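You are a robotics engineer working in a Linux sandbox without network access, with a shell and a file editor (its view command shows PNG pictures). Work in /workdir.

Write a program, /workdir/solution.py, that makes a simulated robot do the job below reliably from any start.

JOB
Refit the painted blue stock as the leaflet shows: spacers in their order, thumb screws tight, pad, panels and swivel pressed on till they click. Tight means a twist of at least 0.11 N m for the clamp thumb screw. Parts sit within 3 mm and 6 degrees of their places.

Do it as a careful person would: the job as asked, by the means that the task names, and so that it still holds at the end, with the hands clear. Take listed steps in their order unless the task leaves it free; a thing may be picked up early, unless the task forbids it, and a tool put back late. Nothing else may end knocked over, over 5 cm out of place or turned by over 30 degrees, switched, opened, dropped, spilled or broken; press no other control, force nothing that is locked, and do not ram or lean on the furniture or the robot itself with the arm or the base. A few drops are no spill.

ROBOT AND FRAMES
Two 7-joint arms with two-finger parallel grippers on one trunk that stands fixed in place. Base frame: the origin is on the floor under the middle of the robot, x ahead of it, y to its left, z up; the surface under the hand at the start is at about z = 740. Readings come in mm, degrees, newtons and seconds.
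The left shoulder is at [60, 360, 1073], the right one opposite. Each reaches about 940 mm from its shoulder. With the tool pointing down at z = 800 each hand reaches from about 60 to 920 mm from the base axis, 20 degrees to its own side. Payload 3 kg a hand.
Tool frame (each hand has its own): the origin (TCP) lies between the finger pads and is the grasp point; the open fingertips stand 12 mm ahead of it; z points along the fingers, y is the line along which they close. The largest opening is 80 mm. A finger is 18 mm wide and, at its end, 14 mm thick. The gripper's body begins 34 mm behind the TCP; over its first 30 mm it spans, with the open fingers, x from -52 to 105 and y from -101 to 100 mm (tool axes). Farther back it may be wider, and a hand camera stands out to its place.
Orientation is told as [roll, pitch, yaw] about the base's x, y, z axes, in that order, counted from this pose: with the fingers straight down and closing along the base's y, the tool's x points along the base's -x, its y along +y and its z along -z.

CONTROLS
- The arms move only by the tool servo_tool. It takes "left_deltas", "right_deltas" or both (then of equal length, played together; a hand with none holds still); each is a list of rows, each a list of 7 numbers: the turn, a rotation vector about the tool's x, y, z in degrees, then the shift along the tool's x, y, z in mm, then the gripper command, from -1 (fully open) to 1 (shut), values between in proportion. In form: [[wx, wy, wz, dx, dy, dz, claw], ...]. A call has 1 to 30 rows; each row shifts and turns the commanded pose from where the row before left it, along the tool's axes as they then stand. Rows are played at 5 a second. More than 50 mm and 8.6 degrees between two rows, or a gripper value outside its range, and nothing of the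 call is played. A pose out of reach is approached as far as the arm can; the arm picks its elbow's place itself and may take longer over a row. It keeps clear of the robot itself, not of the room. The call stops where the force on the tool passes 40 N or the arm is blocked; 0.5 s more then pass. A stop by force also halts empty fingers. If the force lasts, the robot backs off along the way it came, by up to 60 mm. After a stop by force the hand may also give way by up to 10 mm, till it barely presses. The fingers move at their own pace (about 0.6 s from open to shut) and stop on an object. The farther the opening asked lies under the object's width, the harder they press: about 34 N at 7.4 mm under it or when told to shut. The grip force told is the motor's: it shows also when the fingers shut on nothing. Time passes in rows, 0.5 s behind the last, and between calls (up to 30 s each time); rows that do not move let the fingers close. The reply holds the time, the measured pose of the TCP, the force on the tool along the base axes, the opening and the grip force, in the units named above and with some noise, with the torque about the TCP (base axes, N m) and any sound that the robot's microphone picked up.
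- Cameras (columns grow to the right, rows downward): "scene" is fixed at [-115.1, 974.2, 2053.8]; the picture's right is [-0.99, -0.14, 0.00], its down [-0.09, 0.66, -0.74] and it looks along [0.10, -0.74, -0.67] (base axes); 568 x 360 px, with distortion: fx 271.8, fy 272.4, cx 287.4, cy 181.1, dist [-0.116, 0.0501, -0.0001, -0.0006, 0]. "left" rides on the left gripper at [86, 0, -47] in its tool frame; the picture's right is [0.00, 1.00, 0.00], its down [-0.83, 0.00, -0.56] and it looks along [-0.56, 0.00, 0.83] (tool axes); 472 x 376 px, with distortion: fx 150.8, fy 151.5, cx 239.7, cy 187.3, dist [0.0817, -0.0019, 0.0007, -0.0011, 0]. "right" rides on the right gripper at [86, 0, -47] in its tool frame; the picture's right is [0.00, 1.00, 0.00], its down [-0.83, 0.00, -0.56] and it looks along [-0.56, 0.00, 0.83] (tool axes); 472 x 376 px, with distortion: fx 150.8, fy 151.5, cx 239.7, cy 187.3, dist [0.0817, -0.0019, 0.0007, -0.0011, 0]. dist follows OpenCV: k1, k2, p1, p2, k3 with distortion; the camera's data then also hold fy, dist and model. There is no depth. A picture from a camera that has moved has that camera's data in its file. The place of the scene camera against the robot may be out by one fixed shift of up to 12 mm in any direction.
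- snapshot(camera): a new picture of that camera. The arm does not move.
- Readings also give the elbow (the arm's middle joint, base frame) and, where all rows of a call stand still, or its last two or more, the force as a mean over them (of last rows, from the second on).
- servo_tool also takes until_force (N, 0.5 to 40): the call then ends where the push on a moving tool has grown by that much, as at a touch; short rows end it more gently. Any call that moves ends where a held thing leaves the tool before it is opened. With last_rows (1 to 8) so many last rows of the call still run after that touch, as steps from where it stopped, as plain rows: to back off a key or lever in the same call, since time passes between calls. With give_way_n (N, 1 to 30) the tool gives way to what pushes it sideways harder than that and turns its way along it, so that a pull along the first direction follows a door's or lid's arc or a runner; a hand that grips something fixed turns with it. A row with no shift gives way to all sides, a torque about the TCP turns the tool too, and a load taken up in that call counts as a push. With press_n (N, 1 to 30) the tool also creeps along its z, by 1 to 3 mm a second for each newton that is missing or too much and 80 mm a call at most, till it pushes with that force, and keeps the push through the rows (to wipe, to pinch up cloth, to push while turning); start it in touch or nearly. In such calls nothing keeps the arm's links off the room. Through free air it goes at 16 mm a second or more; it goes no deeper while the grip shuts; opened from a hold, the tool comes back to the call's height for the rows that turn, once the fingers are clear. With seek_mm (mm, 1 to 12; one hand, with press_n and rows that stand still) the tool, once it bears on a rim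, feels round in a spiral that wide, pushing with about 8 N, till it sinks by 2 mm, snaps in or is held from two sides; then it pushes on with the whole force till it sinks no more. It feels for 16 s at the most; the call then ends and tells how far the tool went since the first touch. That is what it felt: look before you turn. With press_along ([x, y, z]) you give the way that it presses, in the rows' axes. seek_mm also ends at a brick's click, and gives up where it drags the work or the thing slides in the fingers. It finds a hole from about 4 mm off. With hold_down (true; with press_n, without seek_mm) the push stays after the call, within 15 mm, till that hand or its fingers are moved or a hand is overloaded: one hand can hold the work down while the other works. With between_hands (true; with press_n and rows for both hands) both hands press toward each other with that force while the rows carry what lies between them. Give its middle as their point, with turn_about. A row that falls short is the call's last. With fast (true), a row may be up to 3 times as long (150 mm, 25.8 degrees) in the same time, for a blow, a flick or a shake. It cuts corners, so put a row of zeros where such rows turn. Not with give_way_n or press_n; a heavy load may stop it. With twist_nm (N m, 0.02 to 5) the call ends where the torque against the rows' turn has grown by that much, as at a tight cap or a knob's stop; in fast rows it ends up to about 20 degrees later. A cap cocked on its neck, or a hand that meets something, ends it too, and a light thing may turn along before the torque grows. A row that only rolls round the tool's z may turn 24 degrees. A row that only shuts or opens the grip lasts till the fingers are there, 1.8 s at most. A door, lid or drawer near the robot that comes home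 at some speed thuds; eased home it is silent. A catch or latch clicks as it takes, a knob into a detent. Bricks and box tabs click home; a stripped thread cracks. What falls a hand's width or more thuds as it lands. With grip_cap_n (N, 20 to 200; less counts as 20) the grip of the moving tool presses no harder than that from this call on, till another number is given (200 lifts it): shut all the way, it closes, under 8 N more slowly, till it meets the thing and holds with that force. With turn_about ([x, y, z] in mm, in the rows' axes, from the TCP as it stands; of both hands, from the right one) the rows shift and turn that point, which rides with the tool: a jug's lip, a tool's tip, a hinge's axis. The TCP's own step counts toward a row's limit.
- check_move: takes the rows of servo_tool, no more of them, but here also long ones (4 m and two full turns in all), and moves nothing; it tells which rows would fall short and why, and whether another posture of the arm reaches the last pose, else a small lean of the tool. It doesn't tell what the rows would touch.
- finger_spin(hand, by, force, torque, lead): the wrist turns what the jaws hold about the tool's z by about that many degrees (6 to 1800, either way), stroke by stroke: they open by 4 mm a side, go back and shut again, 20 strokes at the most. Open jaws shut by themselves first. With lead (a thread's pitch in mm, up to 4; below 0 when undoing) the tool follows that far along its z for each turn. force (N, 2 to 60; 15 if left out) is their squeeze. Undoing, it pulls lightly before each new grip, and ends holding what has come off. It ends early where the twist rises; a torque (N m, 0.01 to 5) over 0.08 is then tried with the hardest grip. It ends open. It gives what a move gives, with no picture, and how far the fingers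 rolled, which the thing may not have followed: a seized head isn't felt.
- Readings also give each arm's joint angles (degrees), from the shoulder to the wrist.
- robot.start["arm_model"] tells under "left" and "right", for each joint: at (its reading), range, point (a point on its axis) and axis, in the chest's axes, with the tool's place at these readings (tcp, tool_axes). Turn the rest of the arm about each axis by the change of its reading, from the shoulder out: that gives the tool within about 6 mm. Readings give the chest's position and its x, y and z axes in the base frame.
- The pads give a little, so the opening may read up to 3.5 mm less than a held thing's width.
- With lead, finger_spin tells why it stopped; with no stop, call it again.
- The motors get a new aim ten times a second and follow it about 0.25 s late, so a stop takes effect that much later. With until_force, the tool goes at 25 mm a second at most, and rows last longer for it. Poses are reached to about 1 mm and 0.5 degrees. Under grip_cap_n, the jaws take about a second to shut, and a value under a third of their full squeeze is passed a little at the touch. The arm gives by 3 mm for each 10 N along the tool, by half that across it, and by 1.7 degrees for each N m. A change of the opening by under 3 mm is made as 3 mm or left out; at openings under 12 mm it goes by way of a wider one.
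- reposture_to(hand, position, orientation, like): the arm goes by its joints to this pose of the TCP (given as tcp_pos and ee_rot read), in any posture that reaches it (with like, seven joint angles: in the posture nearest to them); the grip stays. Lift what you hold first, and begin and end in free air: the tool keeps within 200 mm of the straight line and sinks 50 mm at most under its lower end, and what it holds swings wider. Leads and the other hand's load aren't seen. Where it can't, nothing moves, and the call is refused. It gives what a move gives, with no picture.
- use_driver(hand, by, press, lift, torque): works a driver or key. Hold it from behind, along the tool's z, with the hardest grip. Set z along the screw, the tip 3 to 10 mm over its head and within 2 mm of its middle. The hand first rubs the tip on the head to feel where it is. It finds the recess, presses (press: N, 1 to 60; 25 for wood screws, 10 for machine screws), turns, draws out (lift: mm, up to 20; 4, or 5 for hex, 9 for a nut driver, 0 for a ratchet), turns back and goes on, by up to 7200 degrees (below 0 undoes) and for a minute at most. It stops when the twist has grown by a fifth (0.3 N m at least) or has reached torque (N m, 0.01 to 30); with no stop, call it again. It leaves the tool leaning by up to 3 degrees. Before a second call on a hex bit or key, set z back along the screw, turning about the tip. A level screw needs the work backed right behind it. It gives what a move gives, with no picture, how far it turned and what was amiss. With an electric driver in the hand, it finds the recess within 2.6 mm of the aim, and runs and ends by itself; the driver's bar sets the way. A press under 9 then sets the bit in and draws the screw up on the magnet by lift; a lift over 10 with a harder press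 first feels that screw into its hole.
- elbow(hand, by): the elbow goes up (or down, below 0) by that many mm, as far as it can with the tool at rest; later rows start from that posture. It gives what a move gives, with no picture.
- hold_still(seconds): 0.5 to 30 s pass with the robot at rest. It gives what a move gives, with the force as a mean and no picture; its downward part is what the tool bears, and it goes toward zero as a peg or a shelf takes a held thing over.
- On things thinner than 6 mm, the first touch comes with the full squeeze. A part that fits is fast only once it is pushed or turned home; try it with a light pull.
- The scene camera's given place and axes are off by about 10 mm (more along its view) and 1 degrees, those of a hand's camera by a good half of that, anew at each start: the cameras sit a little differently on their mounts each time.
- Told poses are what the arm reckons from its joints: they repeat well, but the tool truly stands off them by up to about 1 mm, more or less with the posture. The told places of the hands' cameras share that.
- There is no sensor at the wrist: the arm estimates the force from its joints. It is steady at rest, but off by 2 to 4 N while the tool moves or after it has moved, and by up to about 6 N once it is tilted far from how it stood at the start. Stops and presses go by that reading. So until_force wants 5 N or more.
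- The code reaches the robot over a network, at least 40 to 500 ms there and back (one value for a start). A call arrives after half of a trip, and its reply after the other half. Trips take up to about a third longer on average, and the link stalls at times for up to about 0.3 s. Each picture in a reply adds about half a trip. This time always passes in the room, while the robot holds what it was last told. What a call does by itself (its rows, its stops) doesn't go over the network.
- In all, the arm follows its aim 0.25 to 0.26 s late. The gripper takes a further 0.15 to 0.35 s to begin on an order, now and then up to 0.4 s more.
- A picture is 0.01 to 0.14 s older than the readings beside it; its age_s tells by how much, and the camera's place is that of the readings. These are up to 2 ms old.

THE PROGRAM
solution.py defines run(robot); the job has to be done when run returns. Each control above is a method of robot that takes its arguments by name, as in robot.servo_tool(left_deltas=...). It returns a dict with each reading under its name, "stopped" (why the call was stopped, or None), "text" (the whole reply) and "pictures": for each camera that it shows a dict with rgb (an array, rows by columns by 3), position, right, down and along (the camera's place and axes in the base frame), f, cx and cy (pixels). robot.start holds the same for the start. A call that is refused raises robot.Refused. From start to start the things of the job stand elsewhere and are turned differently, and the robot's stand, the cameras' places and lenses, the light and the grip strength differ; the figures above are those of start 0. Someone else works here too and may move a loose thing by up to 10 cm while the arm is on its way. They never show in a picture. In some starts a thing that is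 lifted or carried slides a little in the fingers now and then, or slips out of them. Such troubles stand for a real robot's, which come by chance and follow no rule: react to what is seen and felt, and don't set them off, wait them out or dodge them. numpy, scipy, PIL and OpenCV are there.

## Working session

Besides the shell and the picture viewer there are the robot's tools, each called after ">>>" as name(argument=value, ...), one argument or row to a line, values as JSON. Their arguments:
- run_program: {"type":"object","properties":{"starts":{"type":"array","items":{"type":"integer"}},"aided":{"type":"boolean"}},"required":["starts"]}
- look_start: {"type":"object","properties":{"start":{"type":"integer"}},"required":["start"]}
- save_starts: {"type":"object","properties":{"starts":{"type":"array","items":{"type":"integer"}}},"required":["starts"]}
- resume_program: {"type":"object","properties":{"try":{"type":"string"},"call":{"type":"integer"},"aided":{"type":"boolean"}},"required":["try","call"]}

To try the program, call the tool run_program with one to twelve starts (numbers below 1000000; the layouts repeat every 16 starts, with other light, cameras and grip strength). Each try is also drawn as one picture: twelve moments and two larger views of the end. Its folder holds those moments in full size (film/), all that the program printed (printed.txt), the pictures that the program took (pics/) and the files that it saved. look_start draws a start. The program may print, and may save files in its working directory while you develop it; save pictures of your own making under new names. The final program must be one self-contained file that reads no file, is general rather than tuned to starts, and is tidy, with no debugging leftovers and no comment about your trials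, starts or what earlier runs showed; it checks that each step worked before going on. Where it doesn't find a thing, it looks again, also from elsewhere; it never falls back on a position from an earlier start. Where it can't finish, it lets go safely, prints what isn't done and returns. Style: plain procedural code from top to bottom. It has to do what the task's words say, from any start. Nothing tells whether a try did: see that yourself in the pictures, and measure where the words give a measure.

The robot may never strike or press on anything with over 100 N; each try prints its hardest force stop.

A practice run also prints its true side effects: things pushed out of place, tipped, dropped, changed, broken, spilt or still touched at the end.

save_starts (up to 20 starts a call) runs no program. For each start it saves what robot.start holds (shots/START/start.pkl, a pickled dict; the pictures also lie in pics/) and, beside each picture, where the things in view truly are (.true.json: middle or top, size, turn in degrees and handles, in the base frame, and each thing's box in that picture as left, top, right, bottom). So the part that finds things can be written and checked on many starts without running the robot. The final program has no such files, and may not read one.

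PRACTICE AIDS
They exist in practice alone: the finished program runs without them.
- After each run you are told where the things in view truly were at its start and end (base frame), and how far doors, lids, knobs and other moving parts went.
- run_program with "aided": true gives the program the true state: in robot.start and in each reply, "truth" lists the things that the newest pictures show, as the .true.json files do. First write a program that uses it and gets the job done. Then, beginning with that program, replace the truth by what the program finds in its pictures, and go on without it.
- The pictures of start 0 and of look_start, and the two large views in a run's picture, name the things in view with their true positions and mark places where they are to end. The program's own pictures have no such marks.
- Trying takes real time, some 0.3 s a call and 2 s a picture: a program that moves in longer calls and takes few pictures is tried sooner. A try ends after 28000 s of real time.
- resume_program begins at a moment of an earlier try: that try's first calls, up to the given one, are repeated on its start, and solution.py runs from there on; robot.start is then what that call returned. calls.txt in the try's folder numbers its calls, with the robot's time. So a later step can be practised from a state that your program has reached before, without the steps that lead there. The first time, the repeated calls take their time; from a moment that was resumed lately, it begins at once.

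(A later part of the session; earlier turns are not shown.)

View /workdir/v/a.png

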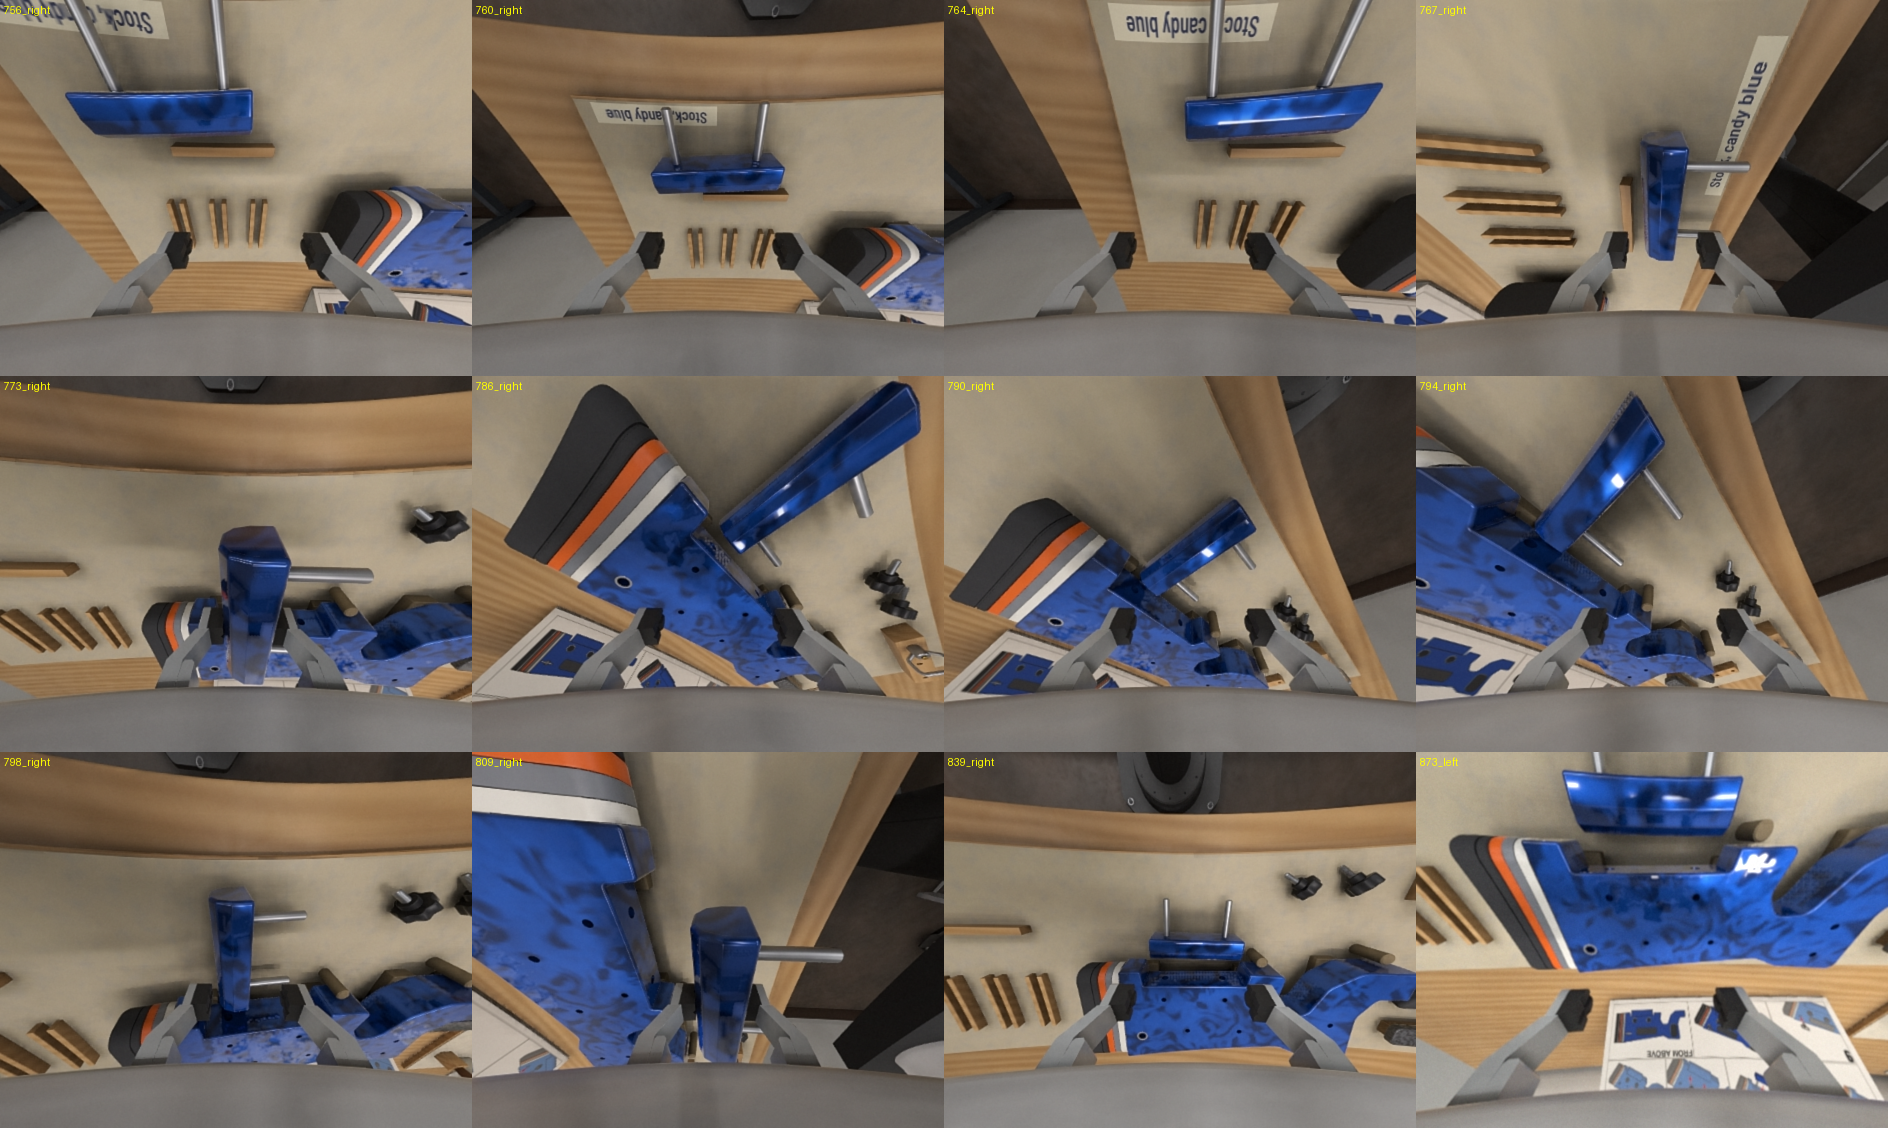

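```bash
cd /workdir && cat src/e_scene.py; sed -n 1,200p src/c_vision.py
```

```text
# ---------------------------------------------------------------- finding things in pictures

CORNER, EXTENT = vec(-330, -660), vec(780, 1280)
TABLE_FRONT, TABLE_END = -240.0, -578.0
GOOD = 0.2
PLAY = {"screw": vec(6, 6, 5, 15, 15, 15), "panel": vec(6, 6, 5, 15, 15, 15), "cheek": vec(6, 6, 3, 1.5, 4, 8),
        "swivel": vec(6, 6, 3, 1.5, 4, 8), "plate": vec(6, 6, 3, 0.3, 4, 8),
        "on the rods": vec(0.2, 6, 0.2, 0.1, 0.1, 0.3), "flat": vec(6, 6, 1, 0.2, 0.2, 8),
        "rolling": vec(6, 6, 4, 10, 10, 15)}


def bench(p, R=np.eye(3)):
    """Pose in the base frame of a pose in the bench frame."""
    return chain(S["bench"], (np.asarray(p, float), R))


def on_bench(points):
    return at(inverse(S["bench"]), points)


def seat(name):
    return chain(S["stock"], (vec(*PARTS[name]["seat"]), np.eye(3)))


def home(name):
    """The pose of a part in its rack or holder."""
    return bench(vec(*PARTS[name]["home"]), turn(90 * Z * (name == "swivel")))


def grid(height, cell):
    """Points of a level grid over the bench; its rows run along y."""
    rows, columns = np.indices((EXTENT[::-1] / cell).astype(int))
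    return np.dstack([CORNER[0] + cell * columns, CORNER[1] + cell * rows, np.full(rows.shape, height)])


def from_the_edge(p):
    """How far a point lies inside the board's edges."""
    place = on_bench(p)
    return min(*(place - WORK_BOARD.min(0))[:2], *(WORK_BOARD.max(0) - place)[:2])


def floor_under(p):
    return BOARD if from_the_edge(p) > 0 else TABLE


def likeness(view, colour):
    """How much each pixel looks like this colour, from 0 to 1."""
    if colour not in view["maps"]:
        red, green, blue = np.moveaxis(view["rgb"] / S["white"][view["camera"]], -1, 0)
        warmth = (red - blue) / (red + blue + 0.1)
        ramps = {"blue": [(-warmth - 0.15) / 0.15],
                 "dark": [(0.9 - red) / 0.2, (0.01 - warmth) / 0.06, (warmth + 0.4) / 0.1],
                 "grey": [(0.0 - warmth) / 0.06, (warmth + 0.4) / 0.1, (1.3 - red) / 0.2],
                 "white": [(blue - 0.9) / 0.2, (0.01 - warmth) / 0.04, (warmth + 0.3) / 0.1],
                 "paper": [(0.11 - warmth) / 0.08],
                 "orange": [((red - green) / (red + green + 0.1) - 0.17) / 0.08]}[colour]
        view["maps"][colour] = np.prod(np.clip(ramps, 0, 1), axis=0).astype(np.float32)
    return view["maps"][colour]


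def laid_out(view, colour, plane, mask):
    """A colour's likeness on the points of a plane, and where the picture shows them."""
    uv = project(view, plane)
    seen = sample(mask, uv, 1) == 0
    return sample(likeness(view, colour), uv) * seen, seen


def match(image, pieces, turns, cell):
    """For each cell, the best agreement of the image with the pieces' footprint, and the index of its turn."""
    size = int((np.linalg.norm(np.vstack(pieces), axis=1).max() + 16) / cell)
    scores = []
    for R in turns:
        inside = np.zeros((2 * size + 1, 2 * size + 1), np.uint8)
        for piece in pieces:
            hull = cv2.convexHull(((piece @ R.T)[:, :2] / cell + size).astype(np.float32))
            cv2.fillConvexPoly(inside, np.round(hull * 8).astype(np.int32), 1, shift=3)
        distance = cv2.distanceTransform(1 - inside, cv2.DIST_L2, 3) * cell
        ring = (distance > 6) & (distance < 15)
        kernel = (inside / inside.sum() - 0.8 * ring / ring.sum()).astype(np.float32)
        scores.append(cv2.filter2D(image.astype(np.float32), -1, kernel, borderType=cv2.BORDER_CONSTANT))
    return np.max(scores, 0), np.argmax(scores, 0)


def spot_stock(views):
    """Rough pose of the stock from pictures of the whole table, and how well it matched."""
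    plane = grid(TOP - 8, 4.0) + 560 * X
    turns = [turn(yaw * Z) for yaw in range(-30, 31, 5)]
    best = (None, 0.0)
    for view in views:
        score, which = match(laid_out(view, "blue", plane, covered(view))[0], STOCK["pieces"][:-2], turns, 4.0)
        cell = np.unravel_index(score.argmax(), score.shape)
        if score[cell] > best[1]:
            best = (vec(*plane[cell][:2], AXIS), turns[which[cell]]), score[cell]
    return best


def board_colour(views):
    strip = at(S["bench"], box(np.arange(-195, -85, 5), np.arange(-490, 350, 5), (BOARD,)))
    colours = []
    for view in views:
        uv = project(view, strip)
        colours.append(sample(view["rgb"], uv)[0][sample(covered(view), uv, 1)[0] == 0])
    return np.median(np.vstack(colours), axis=0)


def spot_leaflet(views):
    """Pose of the middle of the leaning leaflet's foot, and how well it matched."""
    plane = grid(TABLE, 4.0)
    paper, seen = np.sum([laid_out(view, "paper", at(S["bench"], plane), covered(view, standing()))
                          for view in views], axis=0)
    turns = [turn(yaw * Z) for yaw in np.arange(-27, 27.1, 1.5)]
    foot = box((-4, 20), (-210, 210), (0,))
    score, which = match(paper / np.maximum(seen, 1) * (plane[..., 0] > 116), [foot], turns, 4.0)
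    score *= (plane[..., 0] < 280) & (abs(plane[..., 1] + 50) < 220)
    cell = np.unravel_index(score.argmax(), score.shape)
    return bench(vec(plane[cell][0] - 12, plane[cell][1], 0), turns[which[cell]]), score[cell]


def on_stock(name, pose):
    """Whether a part in this pose is on its way into its seat, or in it."""
    x, y, z = at(inverse(seat(name)), pose[0])
    return {"plate": abs(x) < 6 and -36 < y < 4 and abs(z) < 4, "cheek": -42 < x < 4 and abs(y) < 5 and abs(z) < 8,
            }.get(PARTS[name]["kind"], math.hypot(x, y) < 4 and -4 < z < 9 and pose[1][2, 2] > 0.9)


def has_fallen(name, pose):
    """Whether a part in this pose lies on its face or its back, where no grip suits its seat."""
    return name in FALLEN and pose[1][2, 2] < (-0.6 if name in SCREWS else 0.6)


def looks(name, pose):
    return FALLEN[name] if has_fallen(name, pose) else PARTS[name]


def standing(*left_out):
    """The stock, its pegs and all parts that lie somewhere, as (shape, pose) pairs."""
    parts = [(PARTS[name], pose) for name, pose in S["poses"].items() if name not in left_out]
    return [(STOCK, S["stock"]), (dict(pieces=PEGS), S["bench"]), *parts]


def masks_for(name, pose, views):
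    """What hides a part or could be taken for it. The stock does neither to a part that sits on its top."""
    things = standing(name)[int(pose[0][2] > TOP - 4):]
    return [covered(view, things) for view in views]


def usual_tilts(name):
    kind = PARTS[name]["kind"]
    if kind == "screw":
        return [turn(yaw * Z) @ turn(80 * Y) for yaw in range(0, 360, 40)]
    tilts = {"cheek": [(0, 0, 0), (0, 0, 180)],
             "panel": [(0, 0, 0), (20, 0, 0), (-20, 0, 0), (0, 20, 0), (0, -20, 0)]}.get(kind, [(0, 0, 0)])
    return [turn(vec(*tilt)) for tilt in tilts]


def open_ground(name, plane, on_top):
    """The points of a grid at which to look for a part: over the stock, or else on the free bench."""
    x, y = plane[..., 0], plane[..., 1]
    if on_top:
        return (abs(x) < 80) & (abs(y + 25) < 200)
    leaflet = at(inverse(S["leaflet"]), at(S["bench"], plane))
    bare = (x > TABLE_FRONT) & (y > TABLE_END) & (y < 480) & ((y < 415) | (x < 50)) & (x < 260)
    bare &= (leaflet[..., 0] < 0) | (abs(leaflet[..., 1]) > 215)
    return bare & (x < WORK_BOARD[:, 0].max()) if PARTS[name]["colour"] in ("white", "grey") else bare


def candidates(name, views, fallen, on_top):
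    """The poses to try at each place where a part's footprint matches a picture laid onto the bench."""
    shape = FALLEN[name] if fallen else PARTS[name]
    tilts = shape["tilts"] if fallen else usual_tilts(name)
    rise = shape["height"] if fallen else 19 if shape["kind"] in ("cheek", "plate") else 12
    footprint = shape["pieces"][0] @ tilts[0].T if fallen else shape["pieces"][0]
    turns = [turn(yaw * Z) for yaw in ((0,) if name in SCREWS else range(-84, 90, 12))]
    plane, found = grid(TOP + 10 if on_top else BOARD + min(rise + 4, 13), 3.0), []
    ground = open_ground(name, plane, on_top)
    for view in views:
        camera = on_bench(eye(view)[0])
        steep = np.linalg.norm(plane - camera, axis=2) < 1.5 * (camera[2] - plane[..., 2]) + 30
        image = laid_out(view, shape["colour"], at(S["bench"], plane), covered(view, standing(name)[on_top:]))[0]
        score, which = match(image * ground, [footprint], turns, 3.0)
        peaks = (score > 0.3) & (score == cv2.dilate(score, np.ones((11, 11), np.uint8)))
        for cell in map(tuple, np.argwhere(peaks & steep)):
            ray = plane[cell] - camera
            height = (TOP if on_top else floor_under(at(S["bench"], plane[cell]))) + rise
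            found.append((score[cell], bench(camera + ray * (height - camera[2]) / ray[2], turns[which[cell]])))
    poses = []
    for _, pose in sorted(found, key=lambda entry: -entry[0]):
        if all(np.linalg.norm(pose[0] - known[0]) > 18 for known in poses):
            poses.append(pose)
    return [[(p, R @ tilt) for tilt in tilts] for p, R in poses[:4]]


def agreement(shape, pose, views, masks):
    """Share of the silhouette that has the part's colour, less what spills over round it; None if it is hidden."""
    inside, around = [], []
    for view, hidden in zip(views, masks):
        body, whole, unlit = (paint(view, np.zeros_like(hidden), pieces, pose) for pieces in
                              ([shape.get("lit", shape["pieces"][0])], shape["pieces"], shape.get("unlit", [])))
        ring = cv2.dilate(whole, np.ones((9, 9), np.uint8)) > cv2.dilate(whole, np.ones((5, 5), np.uint8))
        inside.append(likeness(view, shape["colour"])[(hidden == 0) & (body > unlit)])
        around.append(likeness(view, shape["colour"])[(hidden == 0) & (ring | (unlit > 0))])
    inside, around = np.concatenate(inside), np.concatenate(around)
    return inside.mean() - 0.7 * around.mean() if min(len(inside), len(around)) > 30 else None


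def supported(name, pose, heights):
    """Whether a part could rest in this pose: neither sunk into the bench nor hanging in the air."""
    points = at(pose, PARTS[name]["points"])
    sunk = max(floor_under(p) - p[2] for p in points[np.argsort(points[:, 2])[:8]])
    askew = PARTS[name]["kind"] == "panel" and -0.97 < pose[1][2, 2] < 0
    allowed = 4 if has_fallen(name, pose) else 6
    return on_stock(name, pose) or (sunk < allowed and not askew and clearance(heights, pose, PARTS[name]["hull"]) < 5)


def best_fit(name, guesses, views):
    """Fits a part from each guess. Returns the best pose and its score."""
    def remoteness(view):
        return np.linalg.norm(eye(view)[0] - place) + 1000.0 * sample(covered(view), project(view, [place]), 1)[0, 0]

    def scored(guess, reaches):
        pose, support = fit(shape, guess, near, masks, play, reaches)
        odds = (1 if supported(name, pose, heights) else 0.5) * (0.75 if pose[1][2, 2] < -0.9 else 1)
        return pose, odds * support * (agreement(shape, pose, near, masks) or 0)

    shape, place, heights = looks(name, guesses[0]), guesses[0][0], widened(height_map(name), 4)
    near = sorted(views, key=remoteness)[:3]
    near = near[:2] + [view for view in near[2:] if remoteness(view) < 300]
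    masks = masks_for(name, guesses[0], near)
    on_rods = name in SPACERS and on_stock(name, guesses[0])
    play = PLAY["on the rods" if on_rods else shape.get("play", shape["kind"])]
    if "core" in shape:
        core = dict(shape, pieces=shape["core"])
        guesses = [fit(core, guess, near, masks, play, (14, 10, 6))[0] for guess in guesses]
    rough = sorted((scored(guess, (7, 5, 4, 2.5)) for guess in guesses), key=lambda result: -result[1])
    return max((scored(pose, (3, 2, 1.5)) for pose, _ in rough[:3]), key=lambda result: result[1])


def hole_darkness(pose, views):
    """How dark the spots are at which the pad has its holes in this pose; a middling value where they are hidden."""
    found = []
    for view, x in itertools.product(views, (-37.5, 37.5)):
        spots = at(pose, [(x + aside, 12.6, 0) for aside in (0, -1.5, 1.5, -9, 9)])
        uv, hidden = project(view, spots), masks_for("recoil pad", pose, [view])[0]
        if unit(eye(view)[0] - spots[0]) @ pose[1][:, 1] > 0.2 and not sample(hidden, uv, 1).any():
            brightness = sample(view["rgb"], uv)[0].mean(1)
            found.append(1 - brightness[:3].min() / brightness[3:].min())
    return max(found, default=0.2)


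def recognise(name, views):
    """A part's best pose in these pictures, and its score. After a mishap it may lie any way, even on the stock."""
    upset = name in S["upset"] and name in FALLEN
    ways = (False, True) if upset else (False,)
    levels = ways if PARTS[name]["kind"] in ("screw", "panel", "swivel") else (False,)
    places = [guesses for fallen, on_top in itertools.product(ways, levels)
              for guesses in candidates(name, views, fallen, on_top)]
    places += [[home(name)]] if "home" in PARTS[name] else []
    fits = [best_fit(name, guesses, views) for guesses in places]
    return max(fits, key=lambda result: result[1], default=(None, 0.0))


# ---------------------------------------------------------------- pictures and silhouette fitting

def view_of(picture, camera, **more):
    """Bundles a picture with what is needed to project into it."""
    u, _, vt = np.linalg.svd(np.array([picture["right"], picture["down"], picture["along"]], float).T)
    return dict(camera=camera, told=(np.array(picture["position"], float), u @ vt), maps={},
                rgb=cv2.GaussianBlur(np.asarray(picture["rgb"], np.float32), (0, 0), 0.6), dist=picture["dist"],
                f=vec(picture["f"], picture["fy"]), middle=vec(picture["cx"], picture["cy"]), **more)


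def snap(hand):
    picture = listen(S["robot"].snapshot(camera=hand))["pictures"][hand]
    return view_of(picture, hand, tool=tool(hand), jaws=opening(hand))


def eye(view, change=0.0):
    """Pose of the camera with the correction of its mount."""
    mount = S["mount"][view["camera"]] + change
    return chain(view["told"], (mount[:3], turn(mount[3:])))


def pixels(view, local):
    """Pixel places of points given in the camera's axes."""
    flat = local[..., :2] / np.maximum(local[..., 2:], 1.0)
    x, y = flat[..., 0], flat[..., 1]
    k1, k2, p1, p2 = view["dist"][:4]
    r2 = np.minimum(x * x + y * y, 6.0)
    gain = 1 + k1 * r2 + k2 * r2 * r2
    bent = [x * gain + 2 * p1 * x * y + p2 * (r2 + 2 * x * x), y * gain + p1 * (r2 + 2 * y * y) + 2 * p2 * x * y]
    return np.stack(bent, -1) * view["f"] + view["middle"]


def project(view, points):
    return pixels(view, at(inverse(eye(view)), points))


def sample(image, uv, outside=0.0):
    uv = np.clip(uv, -50, 2000).astype(np.float32).reshape(-1, uv.shape[-2], 2)
    return cv2.remap(image, uv, None, cv2.INTER_LINEAR, borderValue=outside)


def tint(view, shape):
    """One-channel picture in which this shape is bright. For a pale one, a floor hides the edge of the board."""
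    key = shape["tint"], shape.get("floor", -9.0)
    if key not in view["maps"]:
        colours, table = view["rgb"] / S["white"][view["camera"]], np.array(shape["tint"])
        view["maps"][key] = np.maximum((colours @ table[:, :3].T + table[:, 3]).min(2), key[1]).astype(np.float32)
    return view["maps"][key]


def along_edges(view, corners, seen_from, spacing=3.0):
    """Evenly spaced points on a closed polygon, with the edge that each lies on."""
    following = np.roll(corners, -1, 0)
    uv = np.clip(pixels(view, at(seen_from, corners)), -300, 800)
    ends = np.concatenate([[0], np.cumsum(np.linalg.norm(np.roll(uv, -1, 0) - uv, axis=1))])
    steps = np.linspace(0, ends[-1], max(8, int(ends[-1] / spacing)), endpoint=False)
    edge = np.clip(np.searchsorted(ends, steps, "right") - 1, 0, len(corners) - 1)
    share = (steps - ends[edge]) / np.maximum(np.diff(ends)[edge], 1e-9)
    way = following[edge] - corners[edge]
    return corners[edge] + share[:, None] * way, way


def hull_of(view, piece, seen_from):
    """Points on the silhouette of a convex piece, with their edge directions."""
    local = at(seen_from, piece)
    flat = local[:, :2] / np.maximum(local[:, 2:], 1.0)
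    order = cv2.convexHull(flat.astype(np.float32), returnPoints=False)[:, 0]
    return along_edges(view, piece[order], seen_from)


def paint(view, mask, pieces, pose):
    seen_from = chain(inverse(eye(view)), pose)
    for piece in pieces:
        if at(seen_from, piece)[:, 2].max() > 5:
            uv = pixels(view, at(seen_from, hull_of(view, piece, seen_from)[0]))
            cv2.fillPoly(mask, [np.round(np.clip(uv, -3000, 3000) * 8).astype(np.int32)], 1, shift=3)
    return mask


def covered(view, things=()):
    """Mask of what the hand's own fingers and the given (shape, pose) pairs hide."""
    if "fingers" not in view["maps"]:
        mask = np.zeros(view["rgb"].shape[:2], np.uint8)
        if "tool" in view:
            paint(view, mask, finger_pieces(view["jaws"]), view["tool"])
            mask[GRIPPER_ROW:] = 1
        view["maps"]["fingers"] = mask
    mask = view["maps"]["fingers"].copy()
    for shape, pose in things:
        paint(view, mask, shape["pieces"], pose)
    return cv2.dilate(mask, np.ones((5, 5), np.uint8))


def contour(view, shape, pose, hidden):
    """Visible silhouette points in the shape's axes, their pixels and their outward normals."""
    seen_from = chain(inverse(eye(view)), pose)
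    own = np.zeros_like(hidden)
    if "outline" in shape:
        points, ways = along_edges(view, shape["outline"], seen_from)
        sight = points - inverse(seen_from)[0]
        sight /= np.linalg.norm(sight, axis=1, keepdims=True)
        facing_away = (np.cross(Z, ways) * sight).sum(1) / np.linalg.norm(ways, axis=1) > 0.03
        points, ways = points[facing_away], ways[facing_away]
    else:
        points, ways = map(np.concatenate, zip(*(hull_of(view, piece, seen_from) for piece in shape["pieces"])))
        paint(view, own, shape["pieces"], pose)
    local = at(seen_from, points)
    uv = pixels(view, local)
    tangent = pixels(view, at(seen_from, points + 0.01 * ways)) - uv
    normal = tangent[:, ::-1] * vec(1, -1) / np.maximum(np.linalg.norm(tangent, axis=1, keepdims=True), 1e-9)
    if not len(uv):
        return points, uv, normal
    free = (sample(hidden, uv + 2 * normal, 1)[0] + sample(hidden, uv - 2 * normal, 1)[0] == 0) & (local[:, 2] > 15)
    free &= sample(own, uv + 2 * normal)[0] == 0
    return points[free], uv[free], normal[free]


def find_edges(image, uv, normal, reach):
    """Offset and strength of the steepest fall of brightness along each normal."""
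    steps = np.arange(-math.ceil(2 * reach) - 3, math.ceil(2 * reach) + 4) * 0.5
    line = uv[:, None] + steps[:, None] * normal[:, None]
    side = normal[:, None, ::-1] * vec(1, -1)
    profile = sum(sample(image, line + k * side, np.nan) for k in (-1, 0, 1)) / 3
    fall = np.nan_to_num(profile[:, :-4] - profile[:, 4:])
    steps, inner = steps[3:-3], fall[:, 1:-1]
    peak = (inner >= fall[:, :-2]) & (inner > fall[:, 2:])
    best = np.argmax(inner * peak * np.exp(-0.5 * (steps / reach) ** 2), axis=1)
    rows = np.arange(len(uv))
    before, top, after = (fall[rows, best + k] for k in range(3))
    fine = 0.25 * (before - after) / np.minimum(before - 2 * top + after, -1e-6)
    return steps[best] + np.clip(fine, -0.5, 0.5), np.maximum(top, 0) * peak[rows, best]


def nudged(pose, change):
    return pose[0] + change[:3], turn(change[3:6]) @ pose[1]


def fit(shape, pose, views, masks, play, reaches=(6, 4, 2.5, 1.5, 1.5), mount_play=0.0):
    """Moves a shape until its silhouette lies on the edges in the views.

    play holds the expected errors of the pose (shift, then turn, along the base axes); with
    mount_play the camera's mount is corrected as well. Returns the pose and the share of the
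    silhouette that found an edge.
    """
    play = np.concatenate([play, [0.3], mount_play * vec(1, 1, 1, 0.12, 0.12, 0.12)])
    free = np.flatnonzero(play)
    total, support = np.zeros(13), 0.0
    for reach in reaches:
        slopes, misses, weights = [], [], []
        for view, mask in zip(views, masks):
            points, uv, normal = contour(view, shape, pose, mask)
            if len(points) < 4:
                continue
            offset, strength = find_edges(tint(view, shape), uv, normal, reach)
            local = at(inverse(eye(view)), at(pose, points))
            flows = [(pixels(view, local + 0.05 * axis) - uv) / 0.05 for axis in (X, Y, Z)]
            slope = np.stack([(flow * normal).sum(1) for flow in flows], 1)
            world = slope @ eye(view)[1].T
            slopes.append(np.hstack([world, np.radians(np.cross(points @ pose[1].T, world)), np.ones((len(uv), 1)),
                                     -slope, np.radians(np.cross(slope, local))]))
            misses.append(offset - total[6])
            weights.append(np.clip(strength / shape["contrast"], 0, 1) ** 2)
        if not slopes:
            return pose, 0.0
        slopes, misses, weights = np.vstack(slopes)[:, free], np.concatenate(misses), np.concatenate(weights)
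        change = np.zeros(13)
        for scale in (reach, reach / 2, reach / 4, reach / 4):
            trust = weights / (1 + ((misses - slopes @ change[free]) / scale) ** 2)
            normal_matrix = slopes.T @ (slopes * trust[:, None]) + np.diag(play[free] ** -2.0)
            pull = slopes.T @ (trust * misses) - total[free] / play[free] ** 2
            change[free] = np.linalg.solve(normal_matrix, pull)
        pose, total = nudged(pose, change), total + change
        if mount_play:
            S["mount"][views[0]["camera"]] = S["mount"][views[0]["camera"]] + change[7:]
        support = np.mean(np.sqrt(weights) * np.exp(-0.5 * ((misses - slopes @ change[free]) / 0.7) ** 2))
    return pose, support
```

```bash
cd /workdir && cat src/d_shapes.py; cat dev/base.py; ./fl.sh 210 170 | grep -n -i "cheek" | head -30
```

```text
# ---------------------------------------------------------------- shapes
# A part's axes are those of the stock once the part is seated. Its "tint" is the least of some mixes of
# red, green, blue and a constant, the colours taken against the board's beige; in it the part is bright.
# A grip is a closing axis, a place for the TCP, the width there and a cost.

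def box(x, y, z):
    return np.array([(a, b, c) for a in x for b in y for c in z], float)


def skin(x, y, z, spacing):
    """Points on the faces of a box."""
    grids = [np.linspace(low, high, math.ceil((high - low) / spacing) + 1) for low, high in (x, y, z)]
    points = box(*grids)
    return points[(np.isin(points[:, 0], x) | np.isin(points[:, 1], y) | np.isin(points[:, 2], z))]


def slab(length, width, radius, layers):
    """Convex body over a rounded rectangle; layers are pairs of height and inset."""
    arc = np.radians(np.linspace(0, 90, 5))
    return np.vstack([np.c_[sx * (length / 2 - radius + (radius - inset) * np.cos(arc)),
                            sy * (width / 2 - radius + (radius - inset) * np.sin(arc)), np.full(5, z)]
                      for z, inset in layers for sx in (-1, 1) for sy in (-1, 1)])


def rod(start, end, radius):
    start, end = vec(*start), vec(*end)
    way = unit(end - start)
    across = unit(np.cross(way, X if abs(way[0]) < 0.7 else Y))
    ring = [radius * turn(way * angle) @ across for angle in range(0, 360, 24)]
    return np.vstack([start + ring, end + ring])


def prism(corners, low, high):
    return np.array([(x, y, z) for x, y in corners for z in (low, high)], float)


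def shape_of(pieces, tint, contrast=0.15, unseen=(), **more):
    points = np.vstack([*pieces, *unseen])
    return dict(pieces=pieces, tint=tint, contrast=contrast, points=points,
                hull=skin(*zip(points.min(0), points.max(0)), 9), **more)


TABLE, BOARD, AXIS, TOP = 740.0, 752.0, 785.0, 804.0
COOL = ((-1.05, 0.0, 0.85, 0.0),)
DARK = ((-1.05, 0.0, 0.42, 0.21), (0.9, 0.0, -0.7, 0.03))
STEEL = ((-1.05, 0.0, 0.85, 0.0), (0.9, 0.0, -0.7, 0.1))
ON_EDGE = turn(90 * X)

OUTLINE = np.array([
    (68.4, -166.7), (-64.9, -166.9), (-64.8, -142.2), (-45.1, -138.8), (-45.1, -10.5), (-61.6, -6.9), (-60.3, 30.3),
    (-56.1, 33.7), (-25.2, 29.6), (-7.4, 40.7), (-4.9, 48.9), (-6.4, 64.9), (-12.5, 70.9), (-46.4, 85.1),
    (-67.3, 114.5), (-68.5, 166.6), (-36.2, 166.4), (-33.3, 137.7), (-6.3, 123.5), (56.1, 128.0), (61.7, 123.4),
    (59.1, 68.7), (47.5, 41.8)])
BUTT, COMB, ROD_TIPS, ROD_MIDDLE = -167.5, -45.7, -205.0, 1.8
STOCK = shape_of(
    [prism(OUTLINE[list(corners)], -19, 19) for corners in
     ((0, 1, 2, 3), (0, 3, 4, 8, 9, 22), (4, 5, 6, 7, 8), (9, 10, 11, 12, 18, 19, 20, 21, 22), (12, 13, 14, 17, 18),
      (14, 15, 16, 17))] + [rod((ROD_MIDDLE + x, BUTT, 0), (ROD_MIDDLE + x, ROD_TIPS, 0), 3) for x in (-37.5, 37.5)],
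    COOL, 0.25, outline=np.c_[OUTLINE, np.full(len(OUTLINE), 18.5)])


def plate(width, layers, tint, contrast, colour, seat, home):
    grips = [(Y, (x, 0, 20), width - 0.8, abs(x) / 3) for x in (0, -20, 20)]
    return shape_of([slab(134, 38.5, 15, layers) @ ON_EDGE], tint, contrast, kind="plate", colour=colour, grips=grips,
                    angles=(0, 0), spins=[], seat=(ROD_MIDDLE, seat, 0), clear=-25 * Y, thickness=width,
                    home=(9, home, 771.5))


def thumb_screw(y):
    pieces = [slab(25.6, 25.6, 12.8, ((-5.8, 0), (3.8, 0), (5.8, 2))),
              rod((0, 0, -6), (0, 0, -14), 6.2), rod((0, 0, -14), (0, 0, -30.8), 2.7)]
    by_rim = [(turn(yaw * Z) @ Y, (0, 0, 0), 25.5, min(abs(yaw), 20) / 4) for yaw in (0, 8, -8, 16, -16, 60, -60)]
    by_faces = [(Z, (0, 0, 0), 11, 0), (turn(-23 * Y) @ Z, (1.5, 0, -3.6), 11, 1)]
    return shape_of(pieces, DARK, kind="screw", colour="dark", angles=(-8, 53), seat=(-25.7, y, 35.7), clear=5.5 * Z,
                    grips=by_rim + by_faces, spins=[turn(yaw * Z) for yaw in range(30, 360, 30)], rest=turn(-67 * Y))


LOOP_CORNERS = np.array([(0, 6, 3), (0, 17.3, 9), (0, 17.3, 21.5), (0, 14, 25)])
LOOP_SIDES = [rod(a, b, 1.7) * vec(1, side, 1) for a, b in zip(LOOP_CORNERS, LOOP_CORNERS[1:]) for side in (1, -1)]
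LOOP_TOP = rod((0, -14.5, 25), (0, 14.5, 25), 1.9)
SWIVEL_BODY = rod((0, 0, -5.5), (0, 0, 7.2), 6.5)
SPACER = ((-3.8, 0), (3.8, 0))
SPACERS = ("white spacer", "grey spacer", "orange spacer")
SCREWS = ("first thumb screw", "second thumb screw")
PARTS = {
    SPACERS[0]: dict(plate(8, SPACER, ((-0.4, 0.0, 0.9, 0.0),), 0.15, "white", BUTT - 4, -407),
                     floor=0.4, lit=box((-60, 60), (-3, 3), (18,))),
    SPACERS[1]: dict(plate(8, SPACER, COOL, 0.1, "grey", BUTT - 12, -302), floor=-0.2),
    SPACERS[2]: plate(8, SPACER, ((1.05, -0.96, -0.25, 0.0),), 0.15, "orange", BUTT - 20, -354.5),
    "recoil pad": plate(25.5, ((-12.6, 3), (-8.6, 0), (12.6, 0)), DARK, 0.15, "dark", BUTT - 37, -460.5),
    "cheek rest": shape_of(
        [np.vstack([box((x,), (-59.5, 59.5), (-z, z)) for x, z in ((16, 17.7), (0, 17.7), (-12.3, 11.5), (-14.5, 2))]),
         rod((16, -39, 0), (63.3, -39, 0), 3.9), rod((16, 39, 0), (63.3, 39, 0), 3.9)],
        COOL, unseen=[box((0, 16), (-59, 59), (-19, 19))], kind="cheek", colour="blue", angles=(0, 0),
        grips=[(X, (0.75, y, 4), 30.6, abs(y) / 3) for y in (0, -15, 15)],
        spins=[], seat=(COMB - 16, -74.5, 0), clear=-35 * X),
    SCREWS[0]: thumb_screw(-35.5),
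    SCREWS[1]: thumb_screw(-113.5),
    "rubber panel": shape_of(
        [slab(58, 38, 12, ((0, 3), (3, 0), (9, 0), (12.2, 3)))], DARK, unseen=[box((-20, 20), (-3, 3), (-8,))],
        kind="panel", colour="dark", thickness=12, angles=(-30, 30),
        grips=[(X, (0, y, 12), 56.5, abs(y) / 2) for y in (0, -8, 8)]
        + [(Y, (x, 0, 12), 37, 3 + abs(x) / 4) for x in (0, -13, 13)],
        spins=[turn(180 * Z)], seat=(24.0, 98.4, 19), clear=3.5 * Z),
    "carbon panel": shape_of(
        [slab(32, 110, 7.5, ((3.5, 0), (7.8, 0), (9.2, 1.5)))], DARK,
        unseen=[box((-3, 3), (-38, 38), (-8,)), box((-16, 16), (-55, 55), (0,))], kind="panel", colour="dark",
        thickness=9, angles=(-23, 23), grips=[(X, (0, y, 11.5), 31, abs(y) / 6) for y in (0, -15, 15, -30, 30)],
        spins=[turn(180 * Z)], seat=(24.3, -47.5, 19), clear=3.5 * Z),
    "swivel": shape_of(
        [rod((0, 0, 5), (0, 0, 7.2), 7), LOOP_TOP, *LOOP_SIDES], STEEL, 0.1, unseen=[rod((0, 0, -15.5), (0, 0, 5), 5)],
        lit=LOOP_TOP, kind="swivel", colour="grey",
        grips=[(turn(facet * Z) @ X, (0, 0, 8.5), 12.8, 0) for facet in (11.25, -11.25)] + [(Y, (0, 0, 22), 37, 30)],
        angles=(-30, 30), spins=[turn(180 * Z)], seat=(32.3, -144.4, 25.5), clear=0 * Z, home=(-157, 202.5, 779.5))}

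# How each part looks after it has fallen over: the tilts to try, its height then, and the grips for taking it up.
# Such a grip is a closing axis, the way of the fingers, a place for the TCP and the width there.
OVER = [turn(180 * Y)]
FALLEN = {
    **{name: dict(PARTS[name], tilts=[turn(tilt * X) for tilt in (90, 72, 108)], height=PARTS[name]["thickness"] / 2,
                  grips=[(Z, -side * Y, (x, side * 9.5, 0), 38) for x in (-45, 45, -57, 57) for side in (1, -1)],
                  lit=PARTS[name]["pieces"][0], cants=(0, -10, 10)) for name in (*SPACERS, "recoil pad")},
    **{name: dict(PARTS[name], tilts=OVER, height=6,
                  grips=[(turn(yaw * Z) @ Y, Z, (0, 0, -21), 12) for yaw in range(0, 180, 30)]) for name in SCREWS},
    "cheek rest": dict(PARTS["cheek rest"], core=PARTS["cheek rest"]["pieces"][:1], play="flat", height=15.5,
                       unlit=[rod((46, y, 0), (63.3, y, 0), 3.9) for y in (-39, 39)],
                       grips=[(Y, -X, (48, y, 0), 7.5) for y in (-39, 39)],
                       tilts=[turn(yaw * Z) @ turn(-tilt * Y) for tilt in (90, 122) for yaw in (0, 180)]),
    "rubber panel": dict(PARTS["rubber panel"], tilts=OVER, height=12,
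                         grips=[(Y, Z, (x, 0, -1.3), 37) for x in (0, -14, 14)] + [(X, Z, (0, 0, -1.3), 56.5)]),
    "carbon panel": dict(PARTS["carbon panel"], tilts=OVER, height=9,
                         grips=[(X, Z, (0, y, -4.3), 31) for y in (-36, -18, 18, 36)]),
    "swivel": dict(PARTS["swivel"], play="rolling", height=7, lit=SWIVEL_BODY,
                   tilts=[turn(yaw * Z) @ turn(85 * Y) for yaw in range(0, 360, 30)],
                   pieces=[SWIVEL_BODY, rod((0, 0, -15.5), (0, 0, -5.5), 3.4), LOOP_TOP, *LOOP_SIDES],
                   grips=[(R @ Y, R @ X, R @ vec(-7.5, 0, -8.5), 12.8)
                          for R in (turn(roll * Z) for roll in (0, -18, 18))])}

WORK_BOARD = box((-200, 108), (-502, 356), (TABLE, BOARD))
FIXTURES = [box((-172, -142), (182, 337), (BOARD, 772)), box((-72, -21), (266, 288), (BOARD, 764)),
            box((43, 64), (227, 328), (BOARD, 764)), box((-111, -99), (-393, -291), (BOARD, 764))]
FIXTURES += [box((-36, 54), (y - 13, y + 13), (BOARD, 764)) for y in (-302, -354.5, -407)]
PEGS = [rod((x, y, BOARD), (x, y, 788), 7.5)
        for x, y in ((-70, 14), (-77, 152), (-53, 174), (34, 133), (70, 97), (73, -140))]
NEIGHBOUR = [box((14, 330), (376, 700), (TABLE, 753)), box((60, 330), (425, 700), (TABLE, 800)),
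             box((200, 330), (385, 700), (TABLE, 920))]
LEAFLET = [box((8 * i, 260), (-222, 222), (TABLE, TABLE + 11 * i + 6)) for i in range(25)]

GRIPPER_ROW = 335
CAMERA, SIGHT = vec(86, 0, -47), vec(-0.562, 0, 0.827)
FINGER = np.vstack([skin((-9, 9), (0, 14), (-3, 12.5), 4.7), skin((-10, 10), (0, 21), (-15, -9), 7),
                    skin((-13, 13), (0, 33), (-35, -25), 9)])
HAND_BODY = np.vstack([skin((-32, 32), (-101, 101), (-70, -33), 10), skin((-56, -25), (-18, 18), (-80, -43), 10),
                       skin((31, 108), (-18, 18), (-83, -33), 10), skin((-45, 45), (-90, 50), (-230, -110), 25)])


def finger_pieces(jaws):
    """The fingers as the hand's camera sees them."""
    tip = box((-9, 9), (0, 14), (-12, 12.5))
    link = np.vstack([box((-10, 10), (0, 17), (-8,)), box((-16, 16), (0, 45), (-35,))])
    return [(piece + Y * jaws / 2) * vec(1, side, 1) for piece in (tip, link) for side in (-1, 1)]


def hand_points(*openings):
    fingers = np.vstack([FINGER + Y * jaws / 2 for jaws in openings])
    return np.vstack([fingers, fingers * vec(1, -1, 1), HAND_BODY])
import pickle, glob, sys, time
from PIL import Image, ImageDraw
for f in sorted(glob.glob('/workdir/src/[a-j]_*.py')):
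    exec(compile(open(f).read(), f, 'exec'))
np.set_printoptions(suppress=True, precision=2, linewidth=200)
RUNS = {int(d.split('start')[-1]): d for d in sorted(glob.glob('/workdir/runs/03[34]_start*'))}
def lv(f):
    p = pickle.load(open(f, 'rb'))
    return view_of(p, p['hand'], tool=p['tool'], jaws=p['w'], truth=p['truth'], raw=p['rgb'], name=f.split('/')[-1][:-4])
def lvs(s, pat): return [lv(f) for f in sorted(glob.glob(RUNS[s] + '/' + pat + '.pkl'))]
def tr(v, name):
    t = v['truth'] or []
    if isinstance(t, dict): t = t['things']
    return [x for x in t if name in x['name']]
def fresh():
    S['mount'] = {c: np.zeros(6) for c in ('left', 'right', 'scene')}; S['white'] = {c: vec(136, 125, 110) for c in ('left', 'right', 'scene')}
fresh()
def overlay(v, things, scale=3, crop=None, mask=None, g=0.7):
    im = Image.fromarray((255 * (v['raw'] / 255.) ** g).astype(np.uint8)); im = im.resize((im.width * scale, im.height * scale), Image.BICUBIC)
    d = ImageDraw.Draw(im); m = covered(v) if mask is None else mask; alluv = []
    for shape, pose in things:
        p, uv, n = contour(v, shape, pose, m)
        alluv += list(uv)
        for (u, w) in (uv + 0.5) * scale - 0.5: d.rectangle([u - .5, w - .5, u + .5, w + .5], fill=(255, 255, 0))
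    if crop:
        c = ((np.min(alluv, 0) + np.max(alluv, 0)) / 2 if alluv else vec(236, 188)) * scale
        im = im.crop((int(c[0] - crop[0] / 2), int(c[1] - crop[1] / 2), int(c[0] + crop[0] / 2), int(c[1] + crop[1] / 2)))
    return im
def sheet(ims, cols, out='/workdir/v/a.png', labels=None):
    w, h = max(i.width for i in ims), max(i.height for i in ims)
    W = Image.new('RGB', (w * cols, h * ((len(ims) + cols - 1) // cols)))
    for i, im in enumerate(ims):
        W.paste(im, (i % cols * w, i // cols * h))
        if labels: ImageDraw.Draw(W).text((i % cols * w + 3, i // cols * h + 3), str(labels[i]), fill=(0, 255, 0))
    W.save(out)
def flat(vs, o, u, w, a0, a1, b0, b1, res=0.25, grid=10, g=0.6, mode='median'):
    o, u, w = map(np.array, (o, u, w))
    a, b = np.meshgrid(np.arange(a0, a1, res), np.arange(b0, b1, res)); P = o + a[..., None] * u + b[..., None] * w
    ims = []
    for v in vs:
        uv = project(v, P).astype(np.float32)
        im = cv2.remap(v['raw'], uv, None, cv2.INTER_CUBIC).astype(float); im[sample(covered(v), uv, 1) > 0] = np.nan; ims.append(im)
    return ims
def gridim(im, a0, a1, b0, b1, res, grid=10, g=0.6):
    im = Image.fromarray((255 * (np.nan_to_num(im).clip(0, 255) / 255.) ** g).astype(np.uint8)); d = ImageDraw.Draw(im)
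    A = range(-(-a0 // grid) * grid, a1 + 1, grid)
    for b in range(-(-b0 // grid) * grid, b1 + 1, grid):
        d.text((0, (b - b0) / res - 5), str(b), fill=(255, 255, 0))
        for a in A:
            x, y = (a - a0) / res, (b - b0) / res; d.line([x - 1, y, x + 1, y], fill=(255, 0, 0)); d.line([x, y - 1, x, y + 1], fill=(255, 0, 0))
    for a in A: d.text(((a - a0) / res - 8, 0), str(a), fill=(255, 255, 0))
    return im

CAL = pickle.load(open('/workdir/dev/cal2.pkl', 'rb'))[1]
def setup(s):
    fresh()
    for h in HANDS: S['mount'][h] = CAL[s, h][0]
    S['stock'] = CAL[s, 'left'][1]
    S['bench'] = (S['stock'][0] * vec(1, 1, 0), turn(heading(S['stock'][1][:, 0]) * Z))
    for h in HANDS: S['white'][h] = board_colour(lvs(s, 'over_%s*' % h))
    S['poses'] = {n: bench(p['home'], turn(90 * Z) if n == 'swivel' else np.eye(3)) for n, p in PARTS.items() if 'home' in p}

def rundir(s): return sorted(glob.glob('/workdir/runs/*_start%s' % s))[-1]
def load(f):
    S.update(failures=[], surveys=0, upset=set())
    d = pickle.load(open(f, 'rb')); S.update(d['S'])
    for v in d['views']: v['raw'] = v['rgb']; v['rgb'] = v['rgb'].astype(np.float32)
    return d
def fingers_on(im, v, scale):
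    m = cv2.resize(covered(v), None, fx=scale, fy=scale, interpolation=cv2.INTER_NEAREST); e = m - cv2.erode(m, np.ones((3, 3), np.uint8))
    a = np.array(im); a[e > 0] = (255, 0, 0); return Image.fromarray(a)
def wrap(a): return (a + 180.0) % 360.0 - 180.0
99: 649   875 PART cheek rest real 517
101: 673   899    fit cheek rest score 0.32 at [-138.  -374.4  771. ] yaw -176.7 tilt 1.4 | err [-2.9  1.1 -0.5] true yaw 93.0 tilt 0 pics [79]
102: 673   899    fit cheek rest score 0.32 at [-138.1 -374.4  771.1] yaw -176.7 tilt 1.5 | err [-2.9  1.1 -0.5] true yaw 93.0 tilt 0 pics [79]
103: 674   899   carry cheek rest to [-120. -105.  771.] yaw -180
104: 674   899   pick right cheek rest cost 2.1 lean [ 0.9 -1.1] yaw 93 at [0.8 0.  6. ] cant None
107: 686   920    inhand cheek rest shift [0.5 0.1 1.9] turn [-0.4  0.8  0.4] w 30.7 at [-120.7 -104.9  833. ] yaw 90.1 tilt 1.0 | err [-0.4 -0.6 -1.7] true yaw 0.0 tilt 2 pi
109: 704   943    fit cheek rest score 0.42 at [-120.9 -105.3  771.1] yaw 90.3 tilt 1.5 | err [-1.7  0.1  0.7] true yaw 0.0 tilt 0 pics [84]
110: 705   943   pick right cheek rest cost 3.0 lean [ 1.5 -0.1] yaw -180 at [0.8 0.  4. ] cant None
113: 714   961    inhand cheek rest shift [0. 0. 0.] turn [0. 0. 0.] w 31.1 at [-116.9  -70.8  834.8] yaw 0.3 tilt 0.4 | err [-1.2  0.3  0.9] true yaw -90.0 tilt 1 pic 88
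123: 755  1023   home cheek rest
215:1180  1857 FINAL cheek rest [-1.4 -0.2  0. ] yaw 0.0 tilt 1
```

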